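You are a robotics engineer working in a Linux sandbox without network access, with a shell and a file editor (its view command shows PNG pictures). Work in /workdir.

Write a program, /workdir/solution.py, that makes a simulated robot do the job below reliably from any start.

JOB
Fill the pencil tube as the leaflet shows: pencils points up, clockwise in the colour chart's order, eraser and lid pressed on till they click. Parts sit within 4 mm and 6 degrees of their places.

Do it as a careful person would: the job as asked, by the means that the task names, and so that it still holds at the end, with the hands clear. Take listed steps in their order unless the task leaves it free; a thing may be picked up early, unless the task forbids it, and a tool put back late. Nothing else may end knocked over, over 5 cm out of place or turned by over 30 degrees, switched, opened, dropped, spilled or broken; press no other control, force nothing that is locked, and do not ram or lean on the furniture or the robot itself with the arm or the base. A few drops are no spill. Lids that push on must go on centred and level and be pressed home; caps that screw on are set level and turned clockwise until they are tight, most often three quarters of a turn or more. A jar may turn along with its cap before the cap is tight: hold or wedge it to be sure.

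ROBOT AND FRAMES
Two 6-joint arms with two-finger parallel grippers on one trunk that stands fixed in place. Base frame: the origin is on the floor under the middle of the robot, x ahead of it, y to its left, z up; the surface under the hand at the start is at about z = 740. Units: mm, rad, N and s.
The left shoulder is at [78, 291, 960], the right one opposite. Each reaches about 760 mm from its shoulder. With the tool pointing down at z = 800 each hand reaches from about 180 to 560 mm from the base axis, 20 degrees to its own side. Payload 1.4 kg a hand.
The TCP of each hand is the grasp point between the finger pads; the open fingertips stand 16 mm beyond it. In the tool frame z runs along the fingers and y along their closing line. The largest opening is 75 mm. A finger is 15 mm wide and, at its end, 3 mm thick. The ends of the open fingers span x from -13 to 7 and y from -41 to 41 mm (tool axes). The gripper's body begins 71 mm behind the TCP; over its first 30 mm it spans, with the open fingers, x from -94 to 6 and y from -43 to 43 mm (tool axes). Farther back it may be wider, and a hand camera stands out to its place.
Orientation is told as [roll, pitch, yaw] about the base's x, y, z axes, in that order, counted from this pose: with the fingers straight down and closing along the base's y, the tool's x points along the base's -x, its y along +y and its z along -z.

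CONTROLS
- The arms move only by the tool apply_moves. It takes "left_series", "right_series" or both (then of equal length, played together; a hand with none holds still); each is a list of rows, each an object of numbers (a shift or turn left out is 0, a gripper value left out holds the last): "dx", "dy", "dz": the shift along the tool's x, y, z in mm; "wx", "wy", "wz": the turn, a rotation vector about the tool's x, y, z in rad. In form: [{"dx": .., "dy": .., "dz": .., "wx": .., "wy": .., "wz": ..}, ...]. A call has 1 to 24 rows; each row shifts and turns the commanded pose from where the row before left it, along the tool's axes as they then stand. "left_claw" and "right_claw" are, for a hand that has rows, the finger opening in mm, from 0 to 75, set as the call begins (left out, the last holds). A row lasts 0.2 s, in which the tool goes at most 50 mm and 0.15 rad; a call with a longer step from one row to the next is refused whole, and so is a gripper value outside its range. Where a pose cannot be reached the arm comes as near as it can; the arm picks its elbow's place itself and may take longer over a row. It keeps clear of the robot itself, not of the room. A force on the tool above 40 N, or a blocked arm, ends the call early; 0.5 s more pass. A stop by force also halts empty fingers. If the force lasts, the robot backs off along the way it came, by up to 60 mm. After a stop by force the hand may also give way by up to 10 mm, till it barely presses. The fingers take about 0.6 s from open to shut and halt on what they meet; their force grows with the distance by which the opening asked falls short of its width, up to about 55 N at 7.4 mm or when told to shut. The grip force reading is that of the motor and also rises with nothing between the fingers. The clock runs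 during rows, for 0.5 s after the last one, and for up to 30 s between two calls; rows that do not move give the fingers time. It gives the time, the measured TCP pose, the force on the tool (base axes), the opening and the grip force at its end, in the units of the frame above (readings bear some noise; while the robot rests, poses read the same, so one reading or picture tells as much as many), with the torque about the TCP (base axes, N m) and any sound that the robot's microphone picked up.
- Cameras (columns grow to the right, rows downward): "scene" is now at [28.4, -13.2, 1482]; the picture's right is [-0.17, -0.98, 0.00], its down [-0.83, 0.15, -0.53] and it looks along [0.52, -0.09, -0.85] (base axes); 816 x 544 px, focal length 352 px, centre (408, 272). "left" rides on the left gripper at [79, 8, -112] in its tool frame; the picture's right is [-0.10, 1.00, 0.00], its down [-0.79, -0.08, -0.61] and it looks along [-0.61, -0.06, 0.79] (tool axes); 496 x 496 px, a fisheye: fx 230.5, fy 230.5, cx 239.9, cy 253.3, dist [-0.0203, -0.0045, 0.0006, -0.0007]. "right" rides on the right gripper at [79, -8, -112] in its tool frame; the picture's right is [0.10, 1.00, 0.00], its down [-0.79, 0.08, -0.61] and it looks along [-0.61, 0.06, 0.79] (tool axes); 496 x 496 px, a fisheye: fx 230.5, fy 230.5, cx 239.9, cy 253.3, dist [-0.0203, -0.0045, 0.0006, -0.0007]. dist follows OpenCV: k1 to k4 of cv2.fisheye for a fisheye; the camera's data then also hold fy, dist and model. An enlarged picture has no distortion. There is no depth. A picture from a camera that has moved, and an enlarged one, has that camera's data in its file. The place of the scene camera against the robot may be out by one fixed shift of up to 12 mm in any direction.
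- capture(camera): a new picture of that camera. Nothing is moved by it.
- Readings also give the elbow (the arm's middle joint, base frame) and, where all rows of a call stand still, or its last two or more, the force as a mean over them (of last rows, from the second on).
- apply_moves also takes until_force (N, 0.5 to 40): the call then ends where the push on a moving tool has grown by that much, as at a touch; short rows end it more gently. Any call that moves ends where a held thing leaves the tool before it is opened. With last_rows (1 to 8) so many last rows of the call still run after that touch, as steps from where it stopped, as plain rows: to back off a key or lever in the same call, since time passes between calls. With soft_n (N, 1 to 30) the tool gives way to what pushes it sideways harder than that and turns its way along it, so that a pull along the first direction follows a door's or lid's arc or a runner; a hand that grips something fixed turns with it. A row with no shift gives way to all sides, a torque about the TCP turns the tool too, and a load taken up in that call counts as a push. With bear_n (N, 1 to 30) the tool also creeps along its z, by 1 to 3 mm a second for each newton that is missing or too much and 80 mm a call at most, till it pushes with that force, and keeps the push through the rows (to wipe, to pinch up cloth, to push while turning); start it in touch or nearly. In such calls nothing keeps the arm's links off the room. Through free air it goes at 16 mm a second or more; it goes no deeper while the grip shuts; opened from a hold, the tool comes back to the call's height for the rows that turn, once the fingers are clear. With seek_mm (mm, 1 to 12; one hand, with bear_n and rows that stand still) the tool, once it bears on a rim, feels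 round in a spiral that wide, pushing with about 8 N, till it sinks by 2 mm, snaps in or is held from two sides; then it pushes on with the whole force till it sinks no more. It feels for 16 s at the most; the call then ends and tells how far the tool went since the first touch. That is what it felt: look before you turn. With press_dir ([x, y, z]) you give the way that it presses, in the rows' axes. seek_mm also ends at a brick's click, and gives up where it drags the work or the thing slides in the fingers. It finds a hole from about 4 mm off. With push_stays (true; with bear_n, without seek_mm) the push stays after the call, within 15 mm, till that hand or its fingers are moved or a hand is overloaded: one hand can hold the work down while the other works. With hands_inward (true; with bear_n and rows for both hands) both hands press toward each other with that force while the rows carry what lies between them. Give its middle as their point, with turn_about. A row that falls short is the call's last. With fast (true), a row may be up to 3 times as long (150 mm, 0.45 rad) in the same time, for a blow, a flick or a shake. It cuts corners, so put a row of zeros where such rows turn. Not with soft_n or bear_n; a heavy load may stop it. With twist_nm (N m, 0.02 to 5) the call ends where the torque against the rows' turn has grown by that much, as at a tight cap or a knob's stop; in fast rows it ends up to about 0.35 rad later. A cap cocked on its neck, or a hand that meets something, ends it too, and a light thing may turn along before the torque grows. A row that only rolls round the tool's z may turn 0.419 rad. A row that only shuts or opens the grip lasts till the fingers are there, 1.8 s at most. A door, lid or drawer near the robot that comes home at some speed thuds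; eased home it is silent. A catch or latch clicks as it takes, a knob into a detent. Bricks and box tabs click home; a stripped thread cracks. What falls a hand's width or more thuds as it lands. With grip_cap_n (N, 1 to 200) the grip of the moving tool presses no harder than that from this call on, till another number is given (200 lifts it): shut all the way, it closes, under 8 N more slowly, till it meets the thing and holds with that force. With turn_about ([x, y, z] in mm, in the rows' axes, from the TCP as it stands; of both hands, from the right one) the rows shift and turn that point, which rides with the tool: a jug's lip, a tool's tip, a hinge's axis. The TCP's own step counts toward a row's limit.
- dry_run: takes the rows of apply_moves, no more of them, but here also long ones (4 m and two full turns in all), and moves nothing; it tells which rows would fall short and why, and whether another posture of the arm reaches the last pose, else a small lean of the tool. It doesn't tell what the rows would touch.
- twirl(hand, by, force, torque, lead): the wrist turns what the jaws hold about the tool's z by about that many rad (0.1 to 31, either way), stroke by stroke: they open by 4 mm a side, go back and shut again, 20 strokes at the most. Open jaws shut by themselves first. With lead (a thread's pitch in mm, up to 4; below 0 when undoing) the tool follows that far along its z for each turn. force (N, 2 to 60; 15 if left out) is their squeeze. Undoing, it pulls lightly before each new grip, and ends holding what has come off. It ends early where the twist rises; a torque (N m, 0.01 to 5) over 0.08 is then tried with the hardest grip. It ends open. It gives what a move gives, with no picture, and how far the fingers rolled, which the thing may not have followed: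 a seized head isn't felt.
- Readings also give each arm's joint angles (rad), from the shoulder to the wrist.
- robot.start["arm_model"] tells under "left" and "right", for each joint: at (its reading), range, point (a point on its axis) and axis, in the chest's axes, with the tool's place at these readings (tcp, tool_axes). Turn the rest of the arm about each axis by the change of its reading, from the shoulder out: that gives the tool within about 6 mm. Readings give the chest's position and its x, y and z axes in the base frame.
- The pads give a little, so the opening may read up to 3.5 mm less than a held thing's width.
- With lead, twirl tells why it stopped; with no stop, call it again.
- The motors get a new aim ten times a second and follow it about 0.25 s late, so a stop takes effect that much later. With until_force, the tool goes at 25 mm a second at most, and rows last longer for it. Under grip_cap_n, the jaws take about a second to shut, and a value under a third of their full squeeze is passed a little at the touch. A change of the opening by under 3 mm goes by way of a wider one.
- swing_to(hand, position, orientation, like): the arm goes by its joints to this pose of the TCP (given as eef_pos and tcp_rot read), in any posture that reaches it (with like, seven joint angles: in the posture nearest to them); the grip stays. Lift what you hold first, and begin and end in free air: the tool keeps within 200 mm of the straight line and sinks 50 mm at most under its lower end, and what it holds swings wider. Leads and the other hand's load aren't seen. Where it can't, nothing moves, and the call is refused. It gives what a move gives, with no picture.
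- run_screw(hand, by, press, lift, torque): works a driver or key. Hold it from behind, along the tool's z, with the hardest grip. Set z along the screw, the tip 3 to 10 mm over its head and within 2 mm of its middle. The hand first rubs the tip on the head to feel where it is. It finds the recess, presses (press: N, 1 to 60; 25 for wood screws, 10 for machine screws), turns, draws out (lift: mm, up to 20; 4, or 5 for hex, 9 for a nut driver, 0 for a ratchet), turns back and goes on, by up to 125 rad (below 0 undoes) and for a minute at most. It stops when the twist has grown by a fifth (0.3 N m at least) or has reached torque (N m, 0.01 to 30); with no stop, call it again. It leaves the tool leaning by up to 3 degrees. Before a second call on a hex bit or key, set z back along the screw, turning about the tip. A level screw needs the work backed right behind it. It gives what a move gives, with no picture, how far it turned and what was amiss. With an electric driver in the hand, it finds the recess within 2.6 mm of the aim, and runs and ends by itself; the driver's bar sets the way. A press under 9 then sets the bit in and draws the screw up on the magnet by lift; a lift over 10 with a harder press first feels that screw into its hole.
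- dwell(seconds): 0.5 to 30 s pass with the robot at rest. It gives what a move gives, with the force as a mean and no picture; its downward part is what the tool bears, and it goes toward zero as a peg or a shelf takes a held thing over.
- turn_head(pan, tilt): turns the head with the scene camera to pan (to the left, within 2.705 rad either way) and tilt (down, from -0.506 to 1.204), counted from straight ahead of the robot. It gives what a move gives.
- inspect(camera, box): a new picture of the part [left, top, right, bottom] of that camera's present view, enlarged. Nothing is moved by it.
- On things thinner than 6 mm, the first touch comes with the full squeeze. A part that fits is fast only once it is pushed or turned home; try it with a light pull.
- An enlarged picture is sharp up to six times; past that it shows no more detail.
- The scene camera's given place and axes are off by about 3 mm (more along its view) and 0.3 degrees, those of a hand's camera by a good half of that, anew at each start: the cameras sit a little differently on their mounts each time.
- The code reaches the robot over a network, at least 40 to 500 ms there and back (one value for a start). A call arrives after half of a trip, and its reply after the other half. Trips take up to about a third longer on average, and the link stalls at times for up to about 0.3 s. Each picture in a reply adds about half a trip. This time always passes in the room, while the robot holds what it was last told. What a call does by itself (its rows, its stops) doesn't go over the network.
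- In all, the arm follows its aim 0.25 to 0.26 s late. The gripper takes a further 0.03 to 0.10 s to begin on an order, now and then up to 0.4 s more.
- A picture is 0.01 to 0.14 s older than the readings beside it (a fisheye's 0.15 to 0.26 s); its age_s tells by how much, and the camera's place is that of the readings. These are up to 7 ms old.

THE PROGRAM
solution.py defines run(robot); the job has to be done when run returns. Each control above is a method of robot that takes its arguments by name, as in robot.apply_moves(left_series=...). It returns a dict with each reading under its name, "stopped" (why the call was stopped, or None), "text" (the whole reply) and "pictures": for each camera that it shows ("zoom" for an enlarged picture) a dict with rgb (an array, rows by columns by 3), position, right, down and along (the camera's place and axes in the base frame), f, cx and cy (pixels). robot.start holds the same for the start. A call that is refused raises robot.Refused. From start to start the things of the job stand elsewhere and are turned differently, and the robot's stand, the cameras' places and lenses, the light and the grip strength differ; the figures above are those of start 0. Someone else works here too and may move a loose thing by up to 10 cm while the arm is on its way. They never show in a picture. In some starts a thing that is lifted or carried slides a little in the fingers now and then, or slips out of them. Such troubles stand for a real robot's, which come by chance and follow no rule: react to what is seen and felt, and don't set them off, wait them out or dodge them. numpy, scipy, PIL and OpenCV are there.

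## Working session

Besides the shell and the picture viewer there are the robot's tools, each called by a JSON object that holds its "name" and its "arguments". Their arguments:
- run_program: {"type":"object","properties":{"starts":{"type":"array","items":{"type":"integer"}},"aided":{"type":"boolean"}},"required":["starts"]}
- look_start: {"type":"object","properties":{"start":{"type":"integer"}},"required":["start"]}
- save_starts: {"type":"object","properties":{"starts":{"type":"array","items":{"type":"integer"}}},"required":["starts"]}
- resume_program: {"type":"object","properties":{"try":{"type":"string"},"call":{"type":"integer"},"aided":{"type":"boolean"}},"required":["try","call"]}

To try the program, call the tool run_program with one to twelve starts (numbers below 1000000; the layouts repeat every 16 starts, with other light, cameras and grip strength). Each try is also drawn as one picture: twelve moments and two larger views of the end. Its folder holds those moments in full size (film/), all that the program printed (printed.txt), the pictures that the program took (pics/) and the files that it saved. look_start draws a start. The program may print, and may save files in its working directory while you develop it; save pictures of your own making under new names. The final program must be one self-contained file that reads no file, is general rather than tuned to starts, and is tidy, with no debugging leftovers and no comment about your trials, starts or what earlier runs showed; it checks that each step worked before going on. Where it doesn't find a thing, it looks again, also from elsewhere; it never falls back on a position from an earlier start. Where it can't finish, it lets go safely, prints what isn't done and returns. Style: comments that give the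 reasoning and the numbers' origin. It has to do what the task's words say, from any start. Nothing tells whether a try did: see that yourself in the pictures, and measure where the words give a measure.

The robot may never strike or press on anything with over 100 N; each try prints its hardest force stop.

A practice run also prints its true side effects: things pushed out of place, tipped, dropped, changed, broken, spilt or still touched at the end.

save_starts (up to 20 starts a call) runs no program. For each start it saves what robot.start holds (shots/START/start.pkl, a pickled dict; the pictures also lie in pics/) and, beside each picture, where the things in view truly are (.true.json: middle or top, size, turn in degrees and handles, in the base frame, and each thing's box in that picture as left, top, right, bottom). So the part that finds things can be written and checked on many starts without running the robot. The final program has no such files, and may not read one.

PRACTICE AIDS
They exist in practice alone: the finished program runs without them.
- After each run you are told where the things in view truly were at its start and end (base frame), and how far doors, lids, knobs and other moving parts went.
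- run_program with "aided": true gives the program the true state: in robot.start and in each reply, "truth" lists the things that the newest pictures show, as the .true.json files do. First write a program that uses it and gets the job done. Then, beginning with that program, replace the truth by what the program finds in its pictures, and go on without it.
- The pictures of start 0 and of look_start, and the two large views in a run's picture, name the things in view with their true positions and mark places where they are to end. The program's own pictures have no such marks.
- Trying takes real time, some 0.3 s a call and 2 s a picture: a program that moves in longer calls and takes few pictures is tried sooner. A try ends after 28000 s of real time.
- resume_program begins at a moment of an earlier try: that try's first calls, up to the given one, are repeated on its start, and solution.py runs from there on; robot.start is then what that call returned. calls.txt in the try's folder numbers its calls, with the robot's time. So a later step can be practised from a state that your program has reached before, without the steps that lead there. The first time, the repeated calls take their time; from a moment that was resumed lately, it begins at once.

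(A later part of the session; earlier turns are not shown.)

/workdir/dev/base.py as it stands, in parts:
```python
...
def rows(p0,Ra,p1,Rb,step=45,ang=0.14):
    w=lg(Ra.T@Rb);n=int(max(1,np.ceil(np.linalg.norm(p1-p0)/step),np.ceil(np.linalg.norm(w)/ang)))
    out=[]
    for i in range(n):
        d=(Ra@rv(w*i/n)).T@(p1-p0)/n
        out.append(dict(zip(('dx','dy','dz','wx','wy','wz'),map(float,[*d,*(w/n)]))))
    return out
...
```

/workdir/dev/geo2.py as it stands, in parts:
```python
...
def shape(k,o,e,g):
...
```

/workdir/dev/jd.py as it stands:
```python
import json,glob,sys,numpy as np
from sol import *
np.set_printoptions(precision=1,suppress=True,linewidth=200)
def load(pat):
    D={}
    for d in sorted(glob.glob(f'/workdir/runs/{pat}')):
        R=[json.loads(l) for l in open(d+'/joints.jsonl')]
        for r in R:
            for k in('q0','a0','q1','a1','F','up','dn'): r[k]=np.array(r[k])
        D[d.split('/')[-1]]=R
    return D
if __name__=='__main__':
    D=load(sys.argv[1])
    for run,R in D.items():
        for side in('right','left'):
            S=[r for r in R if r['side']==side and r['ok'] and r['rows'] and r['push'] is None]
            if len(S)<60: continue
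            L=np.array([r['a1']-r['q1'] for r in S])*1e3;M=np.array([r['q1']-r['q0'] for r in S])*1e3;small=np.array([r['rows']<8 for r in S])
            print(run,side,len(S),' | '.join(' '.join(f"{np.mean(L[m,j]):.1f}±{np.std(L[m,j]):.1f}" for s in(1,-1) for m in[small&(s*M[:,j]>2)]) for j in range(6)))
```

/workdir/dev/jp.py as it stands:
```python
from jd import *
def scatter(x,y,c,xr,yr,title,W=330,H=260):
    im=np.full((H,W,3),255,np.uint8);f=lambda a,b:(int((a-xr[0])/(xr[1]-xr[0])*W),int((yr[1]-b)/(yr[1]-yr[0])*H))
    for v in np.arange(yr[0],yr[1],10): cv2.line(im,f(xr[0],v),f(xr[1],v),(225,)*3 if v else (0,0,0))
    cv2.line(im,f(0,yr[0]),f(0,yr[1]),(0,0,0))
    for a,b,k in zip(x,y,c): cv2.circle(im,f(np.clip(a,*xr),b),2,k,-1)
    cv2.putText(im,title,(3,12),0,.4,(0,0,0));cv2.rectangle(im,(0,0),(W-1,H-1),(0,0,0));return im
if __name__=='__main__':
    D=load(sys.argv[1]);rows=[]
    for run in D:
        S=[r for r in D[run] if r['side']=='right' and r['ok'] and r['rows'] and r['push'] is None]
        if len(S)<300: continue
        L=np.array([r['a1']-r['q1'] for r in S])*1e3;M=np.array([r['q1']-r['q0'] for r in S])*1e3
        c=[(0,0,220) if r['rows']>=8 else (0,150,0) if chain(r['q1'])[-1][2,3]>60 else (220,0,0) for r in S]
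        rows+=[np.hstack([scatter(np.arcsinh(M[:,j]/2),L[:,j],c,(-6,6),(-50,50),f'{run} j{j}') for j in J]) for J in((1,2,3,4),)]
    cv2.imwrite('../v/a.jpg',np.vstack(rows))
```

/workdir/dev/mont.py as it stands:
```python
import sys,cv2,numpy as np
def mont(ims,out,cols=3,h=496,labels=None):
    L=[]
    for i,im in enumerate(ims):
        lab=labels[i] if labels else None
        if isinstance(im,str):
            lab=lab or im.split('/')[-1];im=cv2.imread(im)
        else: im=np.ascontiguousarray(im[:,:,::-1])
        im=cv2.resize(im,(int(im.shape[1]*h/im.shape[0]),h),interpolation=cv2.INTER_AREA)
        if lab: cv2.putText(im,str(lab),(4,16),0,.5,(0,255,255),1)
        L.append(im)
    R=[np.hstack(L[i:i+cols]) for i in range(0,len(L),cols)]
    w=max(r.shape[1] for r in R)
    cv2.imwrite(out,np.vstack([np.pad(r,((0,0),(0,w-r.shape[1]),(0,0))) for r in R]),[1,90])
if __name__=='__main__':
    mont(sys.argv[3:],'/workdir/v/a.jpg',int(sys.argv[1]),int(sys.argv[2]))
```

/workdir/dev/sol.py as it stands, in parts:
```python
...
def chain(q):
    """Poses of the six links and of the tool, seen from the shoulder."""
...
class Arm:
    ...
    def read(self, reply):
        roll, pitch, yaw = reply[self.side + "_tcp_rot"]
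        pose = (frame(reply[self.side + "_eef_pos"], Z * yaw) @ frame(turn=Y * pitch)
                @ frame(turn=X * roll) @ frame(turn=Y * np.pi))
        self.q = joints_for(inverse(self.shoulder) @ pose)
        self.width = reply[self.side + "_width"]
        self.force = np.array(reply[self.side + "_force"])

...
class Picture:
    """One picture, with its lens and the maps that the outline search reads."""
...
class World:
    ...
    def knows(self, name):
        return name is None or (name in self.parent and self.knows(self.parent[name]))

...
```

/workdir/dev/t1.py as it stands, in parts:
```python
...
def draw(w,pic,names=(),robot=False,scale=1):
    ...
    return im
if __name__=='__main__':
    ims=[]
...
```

View /workdir/v/a.jpg

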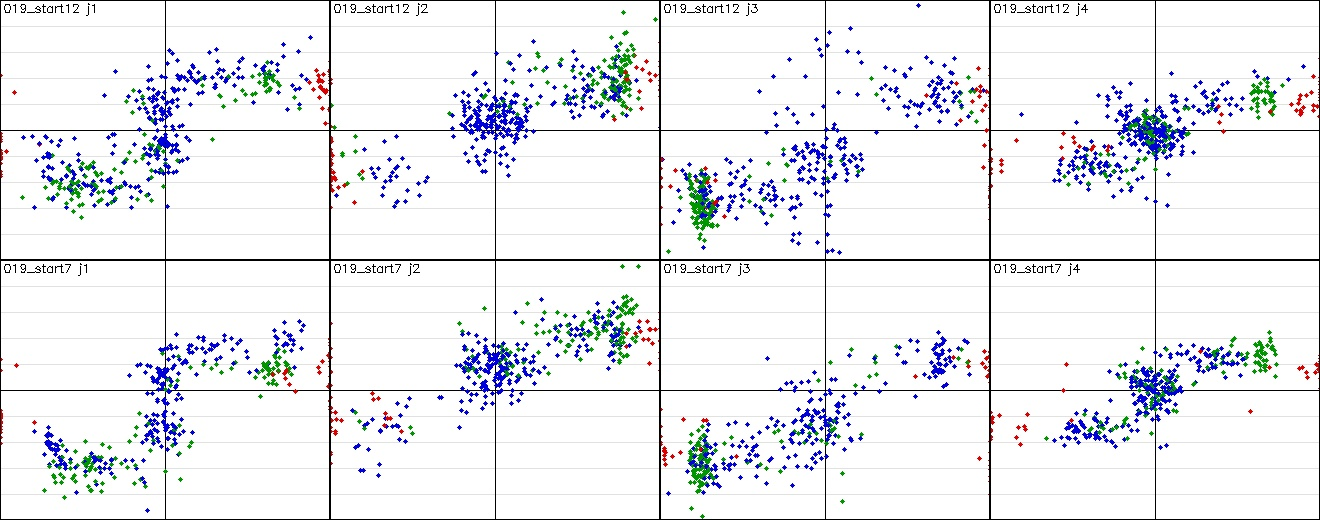

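```bash
cd /workdir/dev; cat > jp2.py <<'E'
from jp import *
D=load('019_start7');rows=[]
for run in D:
    S=[r for r in D[run] if r['side']=='right' and r['ok'] and r['rows'] and r['push'] in(None,0)]
    L=np.array([r['a1']-r['q1'] for r in S])*1e3;M=np.array([r['q1']-r['q0'] for r in S])*1e3;Q=np.array([r['q1'] for r in S]);N=np.array([r['n'] for r in S])
    for mode in(0,1):
        row=[]
        for j in(1,2,3):
            m=abs(M[:,j])>5;c=[(0,0,220) if v>0 else (220,0,0) for v in M[m,j]];x=N[m] if mode else Q[m,j];xr=np.percentile(x,(3,97))
            row.append(scatter(x,L[m,j],c,xr,(-50,50),f'j{j} {xr[0]:.2f} {xr[1]:.2f}',500,330))
        rows.append(np.hstack(row))
cv2.imwrite('../v/a.jpg',np.vstack(rows))
E
python jp2.py
```

```text
(no output)
```

View /workdir/v/a.jpg

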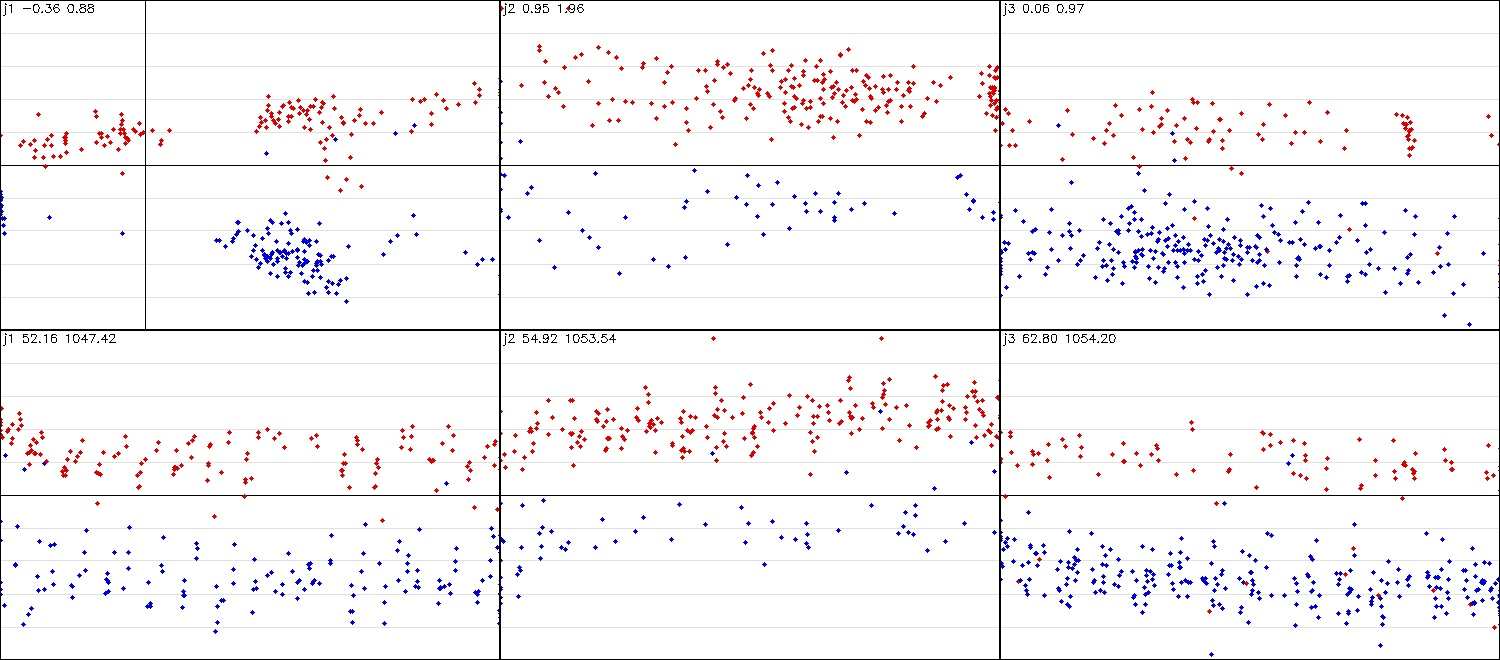

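```bash
cd /workdir/dev; python - <<'E'
from jd import *
R=load('019_start7')['019_start7'];p=None
f=lambda v:' '.join(f'{x*1e3:6.1f}' for x in v)
for r in R:
    if r['side']=='right':
        if 500<=r['n']<=545 and r['rows']: print(r['n'],r['rows'],r['push'],'daim',f((r['a1']-r['a0'])[1:4]),'| dq',f((r['q1']-r['q0'])[1:4]),'| lead',f((r['a1']-r['q1'])[1:4]),'| gap',f((r['q0']-p['q1'])[1:4]),'F',r['F'])
        p=r
E
```

```text
500 1 None daim   -8.6   -3.6    3.1 | dq   -0.2   -0.1    0.3 | lead    1.9   11.8  -17.4 | gap    0.0    0.0    0.0 F [-0.6 -0.1 -0.4]
501 1 None daim    9.9   -2.2    2.0 | dq    0.3   -0.2    0.5 | lead   11.6    9.8  -15.9 | gap    0.0    0.0    0.0 F [-1.9  0.7  0.4]
502 1 0.0 daim   -8.9   31.4  -30.3 | dq   -0.7   25.1  -22.2 | lead    3.3   16.1  -24.0 | gap    0.0    0.0    0.0 F [ 2.7 -0.4  2.2]
503 2 0.0 daim   -5.5   37.8  -41.1 | dq    1.4   35.5  -42.4 | lead   -3.6   18.5  -22.8 | gap    0.0    0.0    0.0 F [ 2.9 -0.4  2.4]
504 2 0.0 daim   21.3   31.7  -40.3 | dq    2.8   24.5  -28.6 | lead   14.8   25.7  -34.4 | gap    0.0    0.0    0.0 F [0.4 0.4 2.1]
507 2 0.0 daim   10.9   -8.3    9.4 | dq   10.4   -0.3   -3.3 | lead   16.0   16.3  -19.9 | gap   -0.6    1.4   -1.9 F [-0.4 -0.2  1.5]
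508 2 0.0 daim    7.9   13.8    3.0 | dq    1.4   15.3  -14.2 | lead   22.4   14.8   -2.7 | gap    0.0    0.0    0.0 F [-0.1  0.   2.2]
509 2 0.0 daim    3.7   -3.4   -3.9 | dq    7.3   -1.2    2.0 | lead   18.8   12.6   -8.5 | gap    0.0    0.0    0.0 F [-1.8  0.2  2.1]
510 2 0.0 daim    5.6   -2.5  -26.1 | dq    3.8    1.5   -6.3 | lead   20.6    8.5  -28.3 | gap    0.0    0.0    0.0 F [-2.9  0.1  1.2]
511 2 0.0 daim    0.7   -0.9    6.4 | dq    3.2    0.5   -1.0 | lead   18.1    7.2  -20.9 | gap    0.0    0.0    0.0 F [-3.6  0.2  1.9]
512 1 0.0 daim    0.6   -0.3    3.4 | dq    0.3    0.4   -1.0 | lead   18.4    6.4  -16.5 | gap    0.0    0.0    0.0 F [-0.5  0.1  1.2]
513 1 2.0 daim   10.1    4.1   48.4 | dq   10.9    0.2    1.8 | lead   17.7   10.3   30.2 | gap    0.0    0.0    0.0 F [-2.4  0.7  0.7]
514 1 None daim  -15.0   -1.6  -31.7 | dq    0.9   -0.5    0.0 | lead    1.8    9.2   -1.5 | gap    0.0    0.0    0.0 F [-1.4 -0.2 -0.8]
516 2 None daim  -88.3   -1.2   77.7 | dq  -64.1    0.5   69.1 | lead  -22.5    7.6    7.0 | gap    0.0    0.0    0.0 F [ 1.8  1.  -1.3]
517 2 None daim  -49.5   -0.5   64.4 | dq  -45.1    1.9   63.6 | lead  -26.9    5.2    7.8 | gap    0.0    0.0    0.0 F [ 2.4  1.7 -1.2]
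519 15 None daim -699.8  364.8  358.5 | dq -711.8  347.0  353.0 | lead  -15.1   23.4   12.3 | gap    0.2   -0.3    1.0 F [ 3.2 -2.1  1.8]
538 13 None daim  127.1 -103.6 -374.9 | dq  115.0  -84.1 -339.3 | lead   -0.4   -3.7  -25.3 | gap   -2.6    7.6    2.0 F [-3.1 -0.7 -3.6]
540 2 None daim   55.8   79.6 -125.3 | dq   51.6   52.5 -116.7 | lead    3.8   24.6  -35.5 | gap    0.1   -1.3    1.6 F [-0.8 -1.9  1.7]
541 2 None daim   38.5   35.0 -106.5 | dq   37.5   30.0 -107.9 | lead    4.7   29.7  -34.1 | gap    0.0    0.0    0.0 F [ 0.8 -1.8  2.9]
543 3 None daim   85.8    2.0 -113.7 | dq   79.7   14.9 -129.4 | lead   10.6   17.0  -17.2 | gap    0.2   -0.2   -1.2 F [ 0.1 -1.5  2.2]
545 2 None daim   65.5  -53.1  -48.7 | dq   64.4  -21.3  -39.6 | lead   12.7  -14.5  -26.5 | gap   -0.9   -0.3    0.3 F [-5.4 -1.8 -2.5]
```

```bash
cd /workdir/dev; cat > jr.py <<'E'
from jd import *
D=load('019*')
for run,side in(('019_start7','right'),('019_start12','right'),('019_start12','left'),('019_start13','right')):
    S=[r for r in D[run] if r['side']==side and r['ok'] and r['rows'] and r['push'] is None]
    L=np.array([r['a1']-r['q1'] for r in S])*1e3;M=np.array([r['q1']-r['q0'] for r in S])*1e3;Q=np.array([r['q1'] for r in S]);N=np.array([r['n'] for r in S])/1000;rows=np.array([r['rows'] for r in S])
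    P=np.array([[np.hypot(*chain(q)[k][:2,3]) for k in(1,2,3,6)] for q in Q])/1000
    for j in range(6):
        m=abs(M[:,j])>6;s=np.sign(M[m,j]);g=(P[m,3]-P[m,min(max(j-1,0),2)]);g=g-g.mean()
        A=np.column_stack([s,s*0+1,N[m],g,s*g,s*np.log(abs(M[m,j])/rows[m]/20)]);y=L[m,j]
        c=np.linalg.lstsq(A,y,rcond=None)[0];res=y-A@c
        fr=np.arange(3,400,.5);best=[]
        for k,w in((0,1),(1,s)):
            pw=abs((res*w)@np.exp(1j*np.outer(Q[m,j],fr)))/len(res)*2;best.append(f'{"band" if k else "mid"} {fr[pw.argmax()]}:{pw.max():.1f}')
        print(run[4:],side[0],j,m.sum(),c,f'sd {res.std():.1f} lag1 {np.corrcoef(res[1:],res[:-1])[0,1]:.2f}',*best)
E
python jr.py
```

```text
start7 r 0 125 [  7.    0.3  -0.1   8.7 -26.4  -1.6] sd 2.0 lag1 0.05 mid 255.5:1.1 band 246.5:1.1
start7 r 1 239 [17.7 -4.2 -4.  -6.9 57.1 -1.2] sd 6.5 lag1 0.26 mid 127.0:2.4 band 14.5:1.8
start7 r 2 222 [ 15.9   0.2  10.6 -20.7  28.3   0.5] sd 7.2 lag1 0.31 mid 5.5:3.4 band 9.5:2.3
start7 r 3 281 [16.2 -4.2 -9.  42.7 69.1  1.4] sd 8.9 lag1 0.22 mid 4.5:3.4 band 14.5:3.3
start7 r 4 189 [13.2 -2.1  0.6 26.1 22.5  0.6] sd 4.2 lag1 -0.05 mid 92.0:2.0 band 5.0:2.1
start7 r 5 220 [11.5 -0.1 -1.3 18.   6.2  0.3] sd 2.8 lag1 0.05 mid 65.0:1.1 band 185.5:1.2
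start12 r 0 135 [ 6.1 -0.2  1.5 -1.3 -8.9 -2.1] sd 3.5 lag1 0.26 mid 238.0:1.9 band 228.5:2.0
start12 r 1 264 [ 17.4   0.2   1.4 -31.7  45.1  -0.6] sd 6.4 lag1 0.35 mid 9.5:1.7 band 27.5:1.5
start12 r 2 269 [ 15.9   0.6   2.1  31.3 -14.4   0.6] sd 7.9 lag1 0.45 mid 3.0:3.2 band 62.0:2.5
start12 r 3 333 [ 17.1  -6.   -2.9 -29.1  39.3   0.3] sd 10.3 lag1 0.31 mid 4.0:3.8 band 7.5:3.3
start12 r 4 183 [ 13.6  -1.9   1.8 -14.7  -2.2   2.3] sd 4.7 lag1 0.43 mid 26.0:1.9 band 148.5:1.8
start12 r 5 214 [  9.6  -1.4   2.8   6.8 -12.7   1.2] sd 3.6 lag1 0.20 mid 120.0:1.2 band 54.5:1.3
start12 l 0 100 [ 5.6  2.7 -2.2 -7.2 -8.9 -0.9] sd 2.8 lag1 0.25 mid 157.5:1.9 band 338.0:1.8
start12 l 1 122 [ 17.9   1.5  -0.9 -30.9  54.2  -2.3] sd 6.3 lag1 -0.10 mid 121.0:2.7 band 107.5:2.8
start12 l 2 115 [15.  -1.8 -1.7 17.6 -4.6  0.8] sd 5.5 lag1 0.20 mid 203.5:3.1 band 200.5:2.3
start12 l 3 132 [14.9 -5.9  6.4  1.6 58.3 -2.6] sd 6.7 lag1 -0.10 mid 176.5:3.4 band 341.0:2.7
start12 l 4 106 [12.1 -0.7  0.9 15.6  6.   0.6] sd 3.9 lag1 0.02 mid 10.0:2.0 band 9.5:2.2
start12 l 5 77 [ 10.1   4.5  -3.9 -12.3  -9.3   1.5] sd 3.3 lag1 0.22 mid 5.0:1.8 band 271.5:2.0
start13 r 0 53 [  5.2  -1.7  -3.3   1.8 -20.4  -2.1] sd 3.5 lag1 0.30 mid 353.0:2.5 band 386.5:2.4
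start13 r 1 103 [ 20.5  -6.5   5.7 -23.9  40.2  -2.3] sd 4.6 lag1 0.27 mid 4.5:2.1 band 141.5:2.5
start13 r 2 104 [ 16.    3.1  -6.8  16.6 -15.8  -1.4] sd 7.4 lag1 0.20 mid 395.0:4.3 band 367.5:3.5
start13 r 3 134 [15.7 -6.5 11.6 25.9 47.9  2.3] sd 8.9 lag1 0.23 mid 10.5:3.3 band 326.0:3.5
start13 r 4 81 [ 12.6  -1.4 -12.1  -9.4   1.9   0.8] sd 4.2 lag1 0.23 mid 170.5:2.2 band 114.5:2.1
start13 r 5 86 [10.  -0.5  0.5  4.9 -2.5 -0.2] sd 2.8 lag1 -0.09 mid 342.0:1.4 band 164.0:1.6
```

```bash
cd /workdir/dev; python - <<'E'
from jd import *
D=load('019*')
np.set_printoptions(precision=2,suppress=True,linewidth=200)
for run,side in(('019_start7','right'),('019_start12','right'),('019_start12','left')):
    S=[r for r in D[run] if r['side']==side and r['ok'] and r['rows'] and r['push'] is None]
    L=np.array([r['a1']-r['q1'] for r in S])*1e3;M=np.array([r['q1']-r['q0'] for r in S])*1e3;Q=np.array([r['q1'] for r in S]);N=np.array([r['n'] for r in S])/1000;rows=np.array([r['rows'] for r in S])
    g=np.array([np.hypot(*chain(q)[6][:2,3]) for q in Q])/1000;g-=g.mean();RES=np.full(L.shape,np.nan)
    for j in range(6):
        m=abs(M[:,j])>6;s=np.sign(M[m,j]);A=np.column_stack([s,s*0+1,N[m],g[m],s*g[m]]);RES[m,j]=L[m,j]-A@np.linalg.lstsq(A,L[m,j],rcond=None)[0]
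    m=~np.isnan(RES[:,1:4]).any(1);print(run,side,m.sum());print(np.corrcoef(RES[m,1:4].T)[np.triu_indices(3,1)],np.linalg.eigh(np.cov(RES[m,1:4].T))[0]**.5,np.linalg.eigh(np.cov(RES[m,1:4].T))[1][:,-1])
    for lo,hi in((1,1),(2,2),(3,4),(5,99)):
        k=(rows>=lo)&(rows<=hi);print('  rows',lo,hi,k.sum(),np.nanstd(RES[k],axis=0))
    # regress on the aim's change of all joints, per row
    DA=np.array([r['a1']-r['a0'] for r in S])*1e3/rows[:,None];L0=np.array([r['a0']-r['q0'] for r in S])*1e3
    for j in(1,2,3):
        m=~np.isnan(RES[:,j])&(rows<5);A=np.column_stack([DA[m]/10,L0[m]/10,np.ones(m.sum())]);c=np.linalg.lstsq(A,RES[m,j],rcond=None)[0];print('  j',j,c,RES[m,j].std().round(1),(RES[m,j]-A@c).std().round(1))
E
```

```text
019_start7 right 161
[-0.58  0.32 -0.7 ] [ 3.83  6.66 12.36] [-0.34  0.55 -0.76]
  rows 1 1 175 [0.   5.21 8.67 7.69 3.17 2.45]
  rows 2 2 158 [1.52 5.02 6.   6.57 3.11 2.61]
  rows 3 4 26 [1.86 3.61 4.96 5.23 4.67 2.38]
  rows 5 99 51 [ 2.44 10.33  8.8  14.89  5.8   3.58]
  j 1 [-3.31  0.37 -0.34 -0.06  1.14 -0.18  3.15  0.59  0.36  0.36  0.39  0.77  1.46] 5.0 3.9
  j 2 [ 1.12 -1.05 -0.55 -0.75  0.16 -0.07 -3.57 -0.3   0.4   1.03 -0.69  1.08  0.16] 6.7 5.6
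  j 3 [-0.78 -0.18 -0.59 -0.1   0.54 -0.99  2.35  0.22  0.39  1.14  0.39 -0.34  3.43] 6.8 5.2
019_start12 right 214
[-0.59  0.25 -0.45] [ 4.51  7.57 12.  ] [ 0.3  -0.52  0.8 ]
  rows 1 1 206 [2.53 7.04 8.03 9.47 6.24 4.02]
  rows 2 2 163 [2.35 5.3  6.84 7.53 4.16 3.59]
  rows 3 4 36 [3.56 4.75 7.49 6.54 4.67 3.27]
  rows 5 99 64 [ 4.41  8.15  9.15 15.01  6.05  3.54]
  j 1 [-0.12  0.21  0.22  0.51 -0.32 -0.25  2.05  1.23  0.36  0.16  0.12 -1.01  0.68] 5.7 4.8
  j 2 [ 0.24 -1.2  -0.7  -0.83  0.77 -0.6  -1.79 -0.56  1.04  0.54  0.01  0.41 -1.69] 7.2 6.6
  j 3 [-0.19  0.55  0.25  0.67  0.14 -0.49  3.02  0.63  1.32  2.26 -0.06 -0.01  4.54] 8.1 6.1
019_start12 left 109
[-0.38 -0.15 -0.35] [3.8  7.29 7.7 ] [ 0.19  0.33 -0.93]
  rows 1 1 20 [1.02 1.93 5.21 3.89 3.44  nan]
  rows 2 2 45 [2.24 3.13 5.37 5.17 3.66 3.47]
  rows 3 4 24 [1.83 5.12 6.18 5.88 3.11 1.65]
  rows 5 99 50 [3.52 8.77 5.45 8.35 3.78 3.49]
  j 1 [ 0.63  0.98  0.71  0.15  0.21 -1.58 -3.27 -0.05  0.03  0.41  1.6   0.17  0.11] 4.4 3.7
  j 2 [ 0.03 -1.9  -1.27 -1.1  -0.35 -0.18  2.76 -0.58  0.2  -0.6  -1.97  0.42  0.1 ] 5.6 4.8
  j 3 [ 0.34  1.77  1.24  1.02 -0.2   0.52 -1.18 -0.77 -0.2   1.55  0.87  0.3   1.18] 5.6 4.7
numpy/lib/_nanfunctions_impl.py:2015: RuntimeWarning: Degrees of freedom <= 0 for slice.
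  var = nanvar(a, axis=axis, dtype=dtype, out=out, ddof=ddof,
```

```bash
cd /workdir/runs; seg(){ awk -v a=$2 -v b=$3 '$1+0>=a && $1+0<=b' $1/log.txt | cut -c1-160; }; seg 019_start1 268 294; echo; seg 019_start13 476 486 | grep -v ' s[lr] '; echo;  seg 019_start7 838 876 | grep -v ' s[lr] '
```

```text
268  sr 0.6 -0.6 -0.3 1.8 > -1.6 -1.1 -3.5 r -4 12 20 
269  sr 0.6 -1.6 -1.1 -3.5 > 0.7 -0.2 0.5 r 1 1 20 
270  sr 0.6 0.7 -0.2 0.5 > 0.5 0.5 0.5 r 2 2 19 
271  sr 0.6 0.5 0.5 0.5 > -0.5 0.8 0.3 r 7 7 12 
272  sr 0.6 -0.5 0.8 0.3 > -0.3 0.9 0.3 r 5 6 15 
272 == sink 0.7758142767045592
273  sr 0.6 -0.3 0.9 -4.0 > -1.9 -0.4 -3.0 r 1 7 17 F -2 -0 2 push 0 z 81.0 
274  sr 0.6 -1.9 -0.4 -2.0 > 4.0 0.6 4.5 r 4 -10 17 F 1 -0 3 push 2 z 74.6 
275  sr 0.6 4.0 0.5 -3.2 > -0.1 0.3 -0.4 r 4 -4 18 F -2 -0 1 push 0 z 71.8 
276  sr 0.6 -0.1 0.3 -5.1 > 0.1 0.3 -0.3 r 3 -3 18 F 2 -1 2 push 0 z 67.0 
277  sr 0.6 0.0 0.3 -8.2 > -0.1 0.2 -1.9 r 1 -0 18 F 3 1 2 push 0 z 60.7 
278 LOOK right f749 orange:hid insert:q0.84/48 d0.6 tube:q0.87/111 d0.3 | [-5.2 17.3 61. ] lean [1 1] sd [1.3 2.2 1. ]
279 LOOK right f268 orange:q0.90/17 d1.5 | [-3.9 17.5 60.5] lean [-2  0] sd [3.6 7.5 1. ]
280  sr 0.6 -1.4 -1.1 -9.0 > -1.0 -1.4 -0.9 r -1 6 17 F 1 0 4 push 0 z 52.4 
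281  sr 0.6 -1.0 -1.4 -9.0 > -0.9 -1.5 -2.3 r -3 7 15 F -1 -1 2 push 0 z 45.7 
282  sr 0.6 -0.8 -1.5 -3.6 > -0.7 -0.4 -1.9 r -2 3 19 F -2 -1 1 push 0 z 43.9 
282 == release
284 CLAW right (19,) w19.1 grip 0.1 F[-0.5 -0.3  1.1] 
285  sr 8.0 -9.9 -9.4 20.6 > 0.4 -2.5 -3.2 r -6 13 -4 
286  sr 8.0 -9.5 -11.8 17.4 > -1.6 -1.7 -0.3 r 0 2 -1 
287 LOOK right f299 orange:q0.85/14 d7.3 insert:q0.65/51 d3.1 | [-6.  16.1 -1.9] lean [ -7 -30] sd [0.9 0.9 1.7]
288 TRAVEL right t=435.6 to [ 255.3 -545.8 1054. ] room 0.74 w19.1 
289 LOOK scene f2068 orange:q0.91/34 d3.0 insert:q0.84/51 d0.5 | [-5.  16.1 -4.8] lean [ 16 -31] sd [0.9 0.5 0.7]
289 PRINT orange: the orange does not sit home
289 == recover
290 LOOK scene f2076 holder:q0.82/94 d0.2 
290 == fit orange
291 LOOK scene f2068 orange:q0.94/34 d0.0 | [-5.  16.2 -4.8] lean [ 16 -31] sd [1.  0.5 0.7]
291 == take orange 19
292 TRAVEL right t=443.2 to [ 497.7 -169.2  959.7] room 1.06 w19.1 
293 LOOK right f499 orange:hid | [-5.  16.2 -4.8] lean [ 16 -31] sd [1.  0.5 0.7]
293 PRINT orange: the right camera does not show the orange where it was
293 == recover

476 CLAW right (19,) w19.3 grip 0.2 F[-0.1 -0.6  0.2] 
479 LOOK right f295 yellow:q0.69/20 d3.2 insert:q0.90/33 d2.0 | [13.8 10.4  3.2] lean [-3  0] sd [0.7 0.9 1.2]
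480 TRAVEL right t=652.7 to [ 253.3 -537.6 1045. ] room 0.74 w19.3 
481 LOOK scene f2402 yellow:q0.61/28 d2.1 insert:q0.86/31 d0.8 | [12.6 11.3  4. ] lean [-3  2] sd [0.7 0.7 0.9]
481 PRINT yellow: the yellow does not sit home
481 == recover
482 LOOK scene f2411 holder:q0.81/94 d0.2 
482 == fit yellow
483 LOOK scene f2402 yellow:q0.64/28 d0.9 | [11.9 11.6  3.8] lean [0 0] sd [0.9 0.8 0.9]
483 == take yellow 19
484 TRAVEL right t=660.3 to [ 586.7 -186.9  948.5] room 0.76 w19.3 
485 LOOK right f391 yellow:hid | [11.9 11.6  3.8] lean [0 0] sd [0.9 0.8 0.9]
485 PRINT yellow: the right camera does not show the yellow where it was
485 == recover

840 LOOK right f577 pink:q1.00/10 d0.9 insert:q0.68/38 d1.8 tube:q0.66/101 d1.1 | [-13.7 -13.3  75. ] lean [ 1 -2] sd [1.4 2.8 1.2]
841 == release
843 CLAW right (19,) w18.7 grip 0.2 F[ 3.1 -0.8  0.3] 
846 LOOK right f299 pink:q0.91/36 d7.5 insert:q0.52/33 d0.9 | [-14.7  -9.8  -1.9] lean [ 1 11] sd [0.7 0.9 1.3]
847 TRAVEL right t=1029.3 to [ 247.  -539.9 1053.3] room 0.74 w18.7 
848 LOOK scene f2188 pink:q0.91/36 d2.0 insert:q0.43/29 d0.4 | [-15.7  -9.6  -1. ] lean [ 0 12] sd [0.6 0.6 0.7]
848 PRINT pink: the pink does not sit home
848 == recover
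849 LOOK scene f2188 holder:q0.84/93 d0.2 
849 == fit pink
850 LOOK scene f2188 pink:q0.91/36 d0.2 | [-15.8  -9.8  -1.1] lean [ 0 12] sd [0.8 0.7 0.7]
850 == take pink 19
851 TRAVEL right t=1035.4 to [ 523.8 -279.   964.9] room 1.06 w18.7 
852 LOOK right f504 pink:q0.79/36 d2.0 | [-15.8  -9.7  -1. ] lean [ 0 12] sd [0.8 0.7 0.7]
854 LOOK right f459 pink:q0.85/36 d2.4 | [-15.9  -9.6  -0.7] lean [-1 13] sd [0.8 0.7 0.7]
856 LOOK right f415 pink:q0.75/36 d1.5 | [-15.9  -9.5  -0.4] lean [-2 14] sd [0.8 0.7 0.6]
857 CLAW right (0, 20) w6.3 grip 41.7 F[ 1.  -0.1  2. ] 
857 == insert 0.3621749697215759
858 LOOK right f842 pink:q0.80/10 d0.9 insert:q0.67/31 d0.4 tube:q0.63/102 d0.8 | [-16.   -7.8  -0.5] lean [-2 12] sd [2.8 4.  1.8]
859 LOOK scene f2188 pink:hid insert:q0.47/26 d0.2 tube:q0.90/112 d0.2 | [-16.   -7.8  -0.5] lean [-2 12] sd [2.8 4.  1.8]
859 == sink 0.3621749697215759
860 == release
862 CLAW right (19,) w19.8 grip 0.0 F[-2.3 -0.8 -3. ] 
865 LOOK right f341 pink:q0.80/36 d5.0 insert:q0.64/30 d1.6 | [-14.5  -9.9  -2. ] lean [ 2 12] sd [0.8 0.9 1.9]
866 TRAVEL right t=1054.0 to [ 248.8 -542.1 1055.9] room 0.74 w19.8 
867 LOOK scene f2188 pink:q0.93/36 d1.8 insert:q0.39/26 d0.6 | [-15.3  -9.6  -0.8] lean [ 1 15] sd [0.7 0.6 1. ]
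867 PRINT pink: the pink does not sit home
867 == recover
868 LOOK scene f2188 holder:q0.82/88 d0.1 
868 == fit pink
869 LOOK scene f2196 pink:q0.85/36 d0.2 | [-15.4  -9.7  -0.8] lean [ 1 15] sd [0.9 0.7 1. ]
869 == take pink 19
870 TRAVEL right t=1060.2 to [ 524.7 -285.7  962.7] room 0.99 w19.8 
871 LOOK right f513 pink:q0.88/36 d2.2 | [-15.5  -9.6  -0.3] lean [ 0 17] sd [0.9 0.7 0.9]
873 LOOK right f450 pink:q0.85/36 d1.7 | [-15.6  -9.5  -0.1] lean [ 0 18] sd [0.8 0.7 0.8]
876 LOOK right f408 pink:q0.89/36 d2.4 | [-15.5  -9.4  -0.2] lean [ 0 17] sd [0.8 0.7 0.8]
```

```bash
cd /workdir/dev; cat > show.py <<'E'
from t1 import *
import sys,zlib,glob
def get(run,n):
    cam,names,d,wood,w0,w1=pickle.loads(zlib.decompress(open(glob.glob(f'/workdir/runs/{run}/L/{n:04d}.pkl')[0],'rb').read()))
    d['rgb']=cv2.imdecode(d['rgb'],1)[:,:,::-1];return cam,names,Picture(cam,d,wood),pickle.loads(w0),pickle.loads(w1)
if __name__=='__main__':
    ims=[];L=[]
    for a in sys.argv[1:]:
        if '_' in a: run=a.replace('_','_start');continue
        n=int(a.rstrip('r'));cam,names,pic,w0,w=get(run,n);im=draw(w,pic,[x for x in names if w.knows(x)],scale=2,robot=a[-1]=='r');L.append(f'{run} {n}')
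        ims.append(im[:,(im.shape[1]-im.shape[0])//2:][:,:im.shape[0]])
    mont(ims,'/workdir/v/a.jpg',3 if len(ims)!=4 else 2,500 if len(ims)>4 else 600,L)
E
python show.py 019_1 287 289 019_7 846 848 019_13 479 481
```

```text
(no output)
```

View /workdir/v/a.jpg

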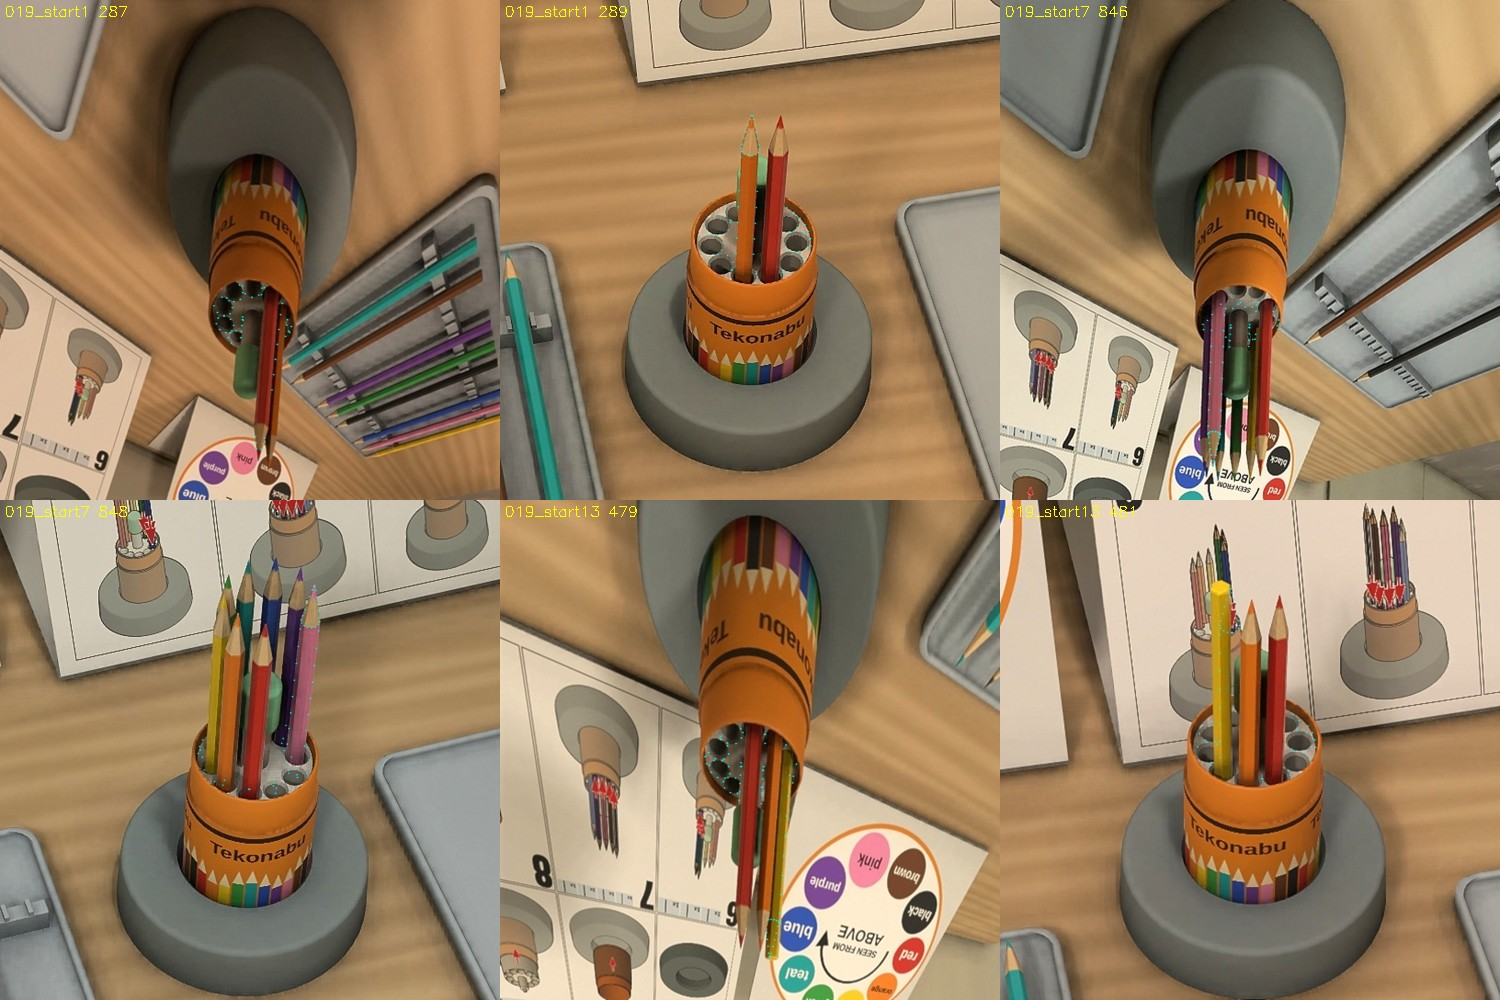

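```bash
cd /workdir/runs; seg(){ awk -v a=$2 -v b=$3 '$1+0>=a && $1+0<=b' $1/log.txt | cut -c1-160; }; grep -E 'CONFIRM yellow|LOOK.* yellow' 019_start13/log.txt | cut -c1-60 | head -9;  seg 019_start7 570 612 | cut -c1-140
```

```text
19 CONFIRM yellow True q0.76 [607.1 173.9 761.3]
337 LOOK scene f2411 yellow:q0.69/56 d1.3 
339 LOOK left f361 yellow:q0.66/58 d4.9 
342 LOOK left f326 yellow:q0.68/58 d2.7 
344 LOOK left f282 yellow:q0.71/58 d1.3 
351 LOOK left f240 yellow:q0.64/58 d1.0 
361 LOOK left f230 yellow:q0.74/40 d8.9 | [656.9 470.7 305.4
377 LOOK scene f2402 yellow:q0.74/56 d11.1 
380 LOOK left f696 yellow:q0.72/58 d5.4 
570  sr 0.6 -2.7 0.2 -5.5 > -2.2 -0.5 -1.3 r 6 6 35 
571  sr 0.6 -2.2 -0.5 -1.3 > 0.5 0.9 0.1 r 6 -4 44 
572  sr 0.6 0.5 0.9 0.1 > 1.1 -1.3 -0.1 r 0 -8 48 
573  sr 0.6 1.1 -1.3 -0.1 > 0.8 0.5 -0.2 r 2 -6 52 
574  sr 0.6 0.8 0.5 -0.2 > 0.7 -0.7 -0.1 r 0 -8 53 
575  sr 0.6 0.7 -0.7 -0.1 > -0.0 0.2 -0.2 r 4 -4 49 
575 == sink 0.549834051988869
576  sr 0.6 -0.0 0.2 -4.0 > -2.9 0.7 -4.0 r 4 5 50 F 3 -0 3 push 0 z 82.5 
577  sr 0.6 -2.9 0.7 -2.0 > 1.1 0.5 2.5 r 3 -5 51 F 0 1 1 push 2 z 78.0 
578  sr 0.6 1.0 0.5 -3.2 > -2.0 0.5 -3.4 r 3 5 52 F 3 1 2 push 0 z 78.2 
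579  sr 0.6 -2.0 0.5 -2.0 > -2.0 -0.3 -1.0 r 3 5 53 F 3 -0 2 push 2 z 77.2 
580  sr 0.6 -2.0 -0.3 -3.2 > -2.6 -0.2 -2.9 r 2 7 52 F 2 -1 4 push 2 z 76.9 
581 LOOK right f430 blue:hid insert:q0.76/40 d1.9 tube:q0.80/73 d0.5 | [  6.6 -21.4  78. ] lean [ 0 12] sd [1.3 2.2 1. ]
582 LOOK right f231 blue:q0.95/30 d10.8 | [ 14.4 -28.7  79.1] lean [-43  52] sd [0.7 1.2 0.8]
584  sr 2.0 -6.7 -2.9 2.5 > -3.0 1.8 -0.9 r 0 10 10 
585  sr 2.0 -9.7 -1.1 1.6 > -3.3 0.6 -2.4 r 5 1 6 
586  sr 2.0 -3.3 0.6 -2.4 > 0.2 0.9 -0.7 r 10 -8 -2 
587 LOOK right f429 blue:q0.71/11 d0.4 insert:q0.67/50 d1.1 tube:q0.88/107 d0.7 | [  4.6 -17.5  85.2] lean [ 7 -6] sd [0.5 0.8 0.9]
588 LOOK scene f2188 blue:q0.33/18 d1.1 insert:q0.79/25 d0.1 tube:q0.88/118 d0.1 | [  4.7 -17.5  85.1] lean [ 8 -6] sd [0.5 0.8 0.9]
589  sr 0.6 0.5 1.0 -2.8 > 0.2 -0.3 -1.5 r 7 -6 -19 
590  sr 0.6 0.2 -0.3 -1.5 > -0.1 -0.3 -0.9 r 7 -6 -20 
590 == sink 0.549834051988869
591  sr 0.6 -0.1 -0.3 -4.0 > 0.0 -1.0 -3.0 r 9 -6 -26 F -4 1 0 push 0 z 82.2 
592  sr 0.6 0.0 -0.9 -6.4 > -4.4 0.2 -3.9 r -1 13 10 F 7 -1 2 push 0 z 79.6 
593  sr 0.6 -4.4 0.2 -9.0 > -9.4 -0.8 -9.0 r -3 31 9 F 6 -0 4 push 0 z 79.7 
594  sr 0.6 -9.4 -0.9 -2.0 > -7.2 -0.1 -1.2 r 0 25 14 F 2 1 -0 push 2 z 78.9 
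595  sr 0.6 -7.2 -0.1 -3.2 > -6.8 -0.5 -3.0 r -1 24 13 F 0 0 0 push 2 z 78.7 
596 LOOK right f424 blue:hid insert:q0.74/48 d1.6 tube:q0.86/88 d0.7 | [  8.3 -24.8  79.7] lean [-9 24] sd [1.3 2.3 1.2]
597 LOOK right f252 blue:q0.95/35 d9.2 | [ 15.  -30.9  80.6] lean [-46  57] sd [0.5 0.8 0.9]
599  sr 2.0 -7.9 -3.1 1.9 > -4.7 -0.2 -4.0 r -6 13 -38 
600  sr 2.0 -6.3 -1.6 -1.1 > 2.1 -0.5 3.0 r -1 -11 -45 
601  sr 2.0 -4.2 -2.2 2.0 > -2.7 1.0 -1.8 r -0 4 -13 
602  sr 2.0 -2.7 1.0 -1.8 > -1.0 0.3 1.1 r -3 -2 -11 
603 LOOK right f479 blue:q0.69/11 d0.5 insert:q0.78/50 d1.5 tube:q0.89/110 d0.7 | [  4.8 -18.7  83.8] lean [-3  0] sd [0.5 0.8 0.9]
604 LOOK scene f2188 blue:q0.29/20 d2.9 insert:q0.84/25 d0.2 tube:q0.91/118 d0.1 | [  4.9 -18.7  83.7] lean [-3  0] sd [0.5 0.8 0.9]
605  sr 0.6 -0.8 1.1 -1.4 > -0.6 0.4 -0.2 r -4 -0 -13 
606  sr 0.6 -0.6 0.4 -0.2 > -0.6 0.7 -0.3 r -4 -0 -11 
607  sr 0.6 -0.6 0.7 -0.3 > -0.5 0.2 -0.5 r -4 -1 -9 
607 == sink 0.549834051988869
608  sr 0.6 -0.5 0.2 -4.0 > 0.3 0.8 -0.0 r -1 -5 -16 F -4 0 -0 push 0 z 78.9 
609  sr 0.6 0.3 0.9 -6.4 > -1.6 -0.0 -5.8 r 5 5 -47 F -5 0 2 push 0 z 78.3 
610  sr 0.6 -1.6 -0.0 -2.0 > -1.2 -0.3 -1.5 r 6 3 -47 F 2 -2 5 push 2 z 77.8 
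611 LOOK right f474 blue:hid insert:q0.70/51 d1.0 tube:q0.90/110 d0.4 | [  5.4 -19.4  78.9] lean [2 8] sd [1.3 2.3 1.2]
612 LOOK right f271 blue:q0.94/25 d2.0 | [  4.1 -18.8  78.5] lean [14  0] sd [3.6 7.  0.8]
```

```bash
cd /workdir/dev; python show.py 019_7 587 588 596 597 603 611
```

```text
(no output)
```

View /workdir/v/a.jpg

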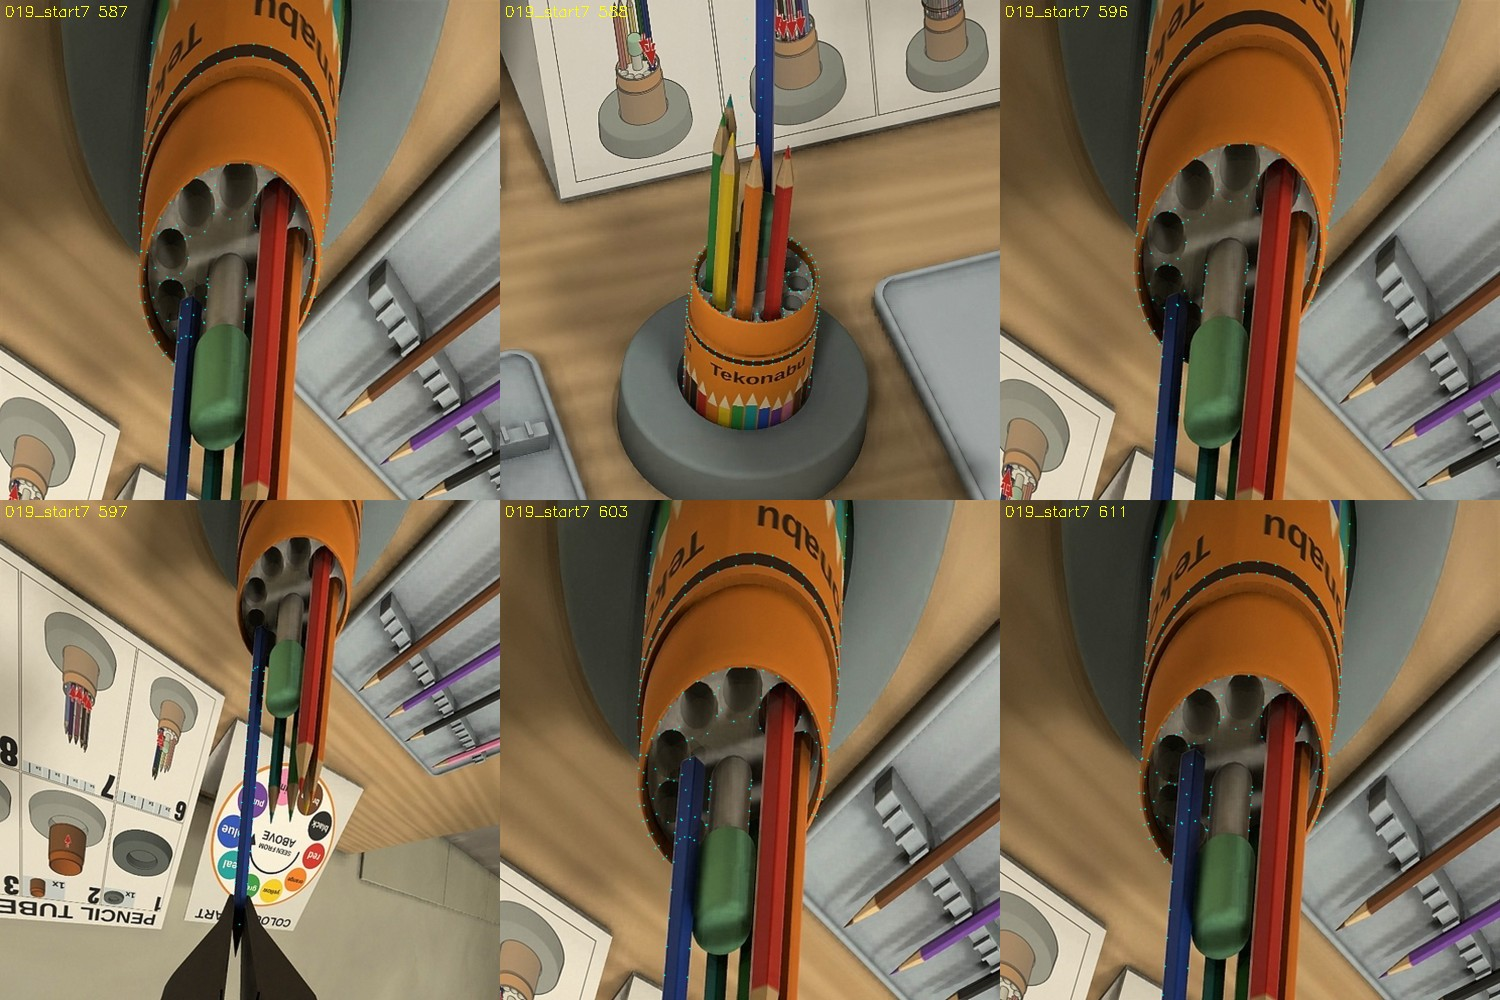

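```bash
cd /workdir/dev; cat > jf.py <<'E'
from jp import *
D=load('019*')
def Jac(q):
    c=np.array(chain(q));ax=np.einsum('kij,kj->ki',c[:6,:3,:3],AXES);return np.hstack([np.cross(ax,c[6,:3,3]-c[:6,:3,3])/1000,ax]).T
rows=[]
for run,side in(('019_start7','right'),('019_start12','right')):
    S=[r for r in D[run] if r['side']==side and r['ok'] and r['rows'] and r['push'] is None and r['rows']<5 and 1.1<r['q1'][2]<2]
    P=np.array([np.linalg.solve(Jac(r['q1']).T,-STIFFNESS*(r['a1']-r['q1']))[:3] for r in S]);F=np.array([r['F'] for r in S])
    Sg=np.array([np.linalg.solve(Jac(r['q1']).T,-STIFFNESS*FRICTION*np.sign(r['q1']-r['q0']))[:3] for r in S]);allm=np.array([(abs(r['q1']-r['q0'])[1:4]>.006).all() for r in S])
    for k in range(3):
        A=np.column_stack([P[:,k],np.ones(len(P))]);c=np.linalg.lstsq(A,F[:,k],rcond=None)[0]
        B=np.column_stack([P[allm,k],Sg[allm,k],np.ones(allm.sum())]);d=np.linalg.lstsq(B,F[allm,k],rcond=None)[0]
        print(run,k,c.round(2).tolist(),'res',(F[:,k]-A@c).std().round(2),'sdF',F[:,k].std().round(2),'| moved: lead,sign',d.round(2).tolist(),(F[allm,k]-B@d).std().round(2))
E
python jf.py
```

```text
019_start7 0 [0.4, -1.27] res 1.58 sdF 3.67 | moved: lead,sign [0.09, 0.38, -0.0] 0.91
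019_start7 1 [0.35, 0.19] res 0.6 sdF 0.91 | moved: lead,sign [0.27, 0.11, 0.06] 0.56
019_start7 2 [0.32, -0.64] res 1.07 sdF 1.85 | moved: lead,sign [0.03, 0.4, -0.32] 0.71
019_start12 0 [0.41, -0.06] res 1.75 sdF 3.72 | moved: lead,sign [0.08, 0.41, 0.02] 0.92
019_start12 1 [0.41, 0.12] res 0.64 sdF 1.12 | moved: lead,sign [0.27, 0.15, 0.07] 0.56
019_start12 2 [0.34, -0.29] res 1.22 sdF 2.18 | moved: lead,sign [-0.01, 0.5, -0.39] 0.8
```

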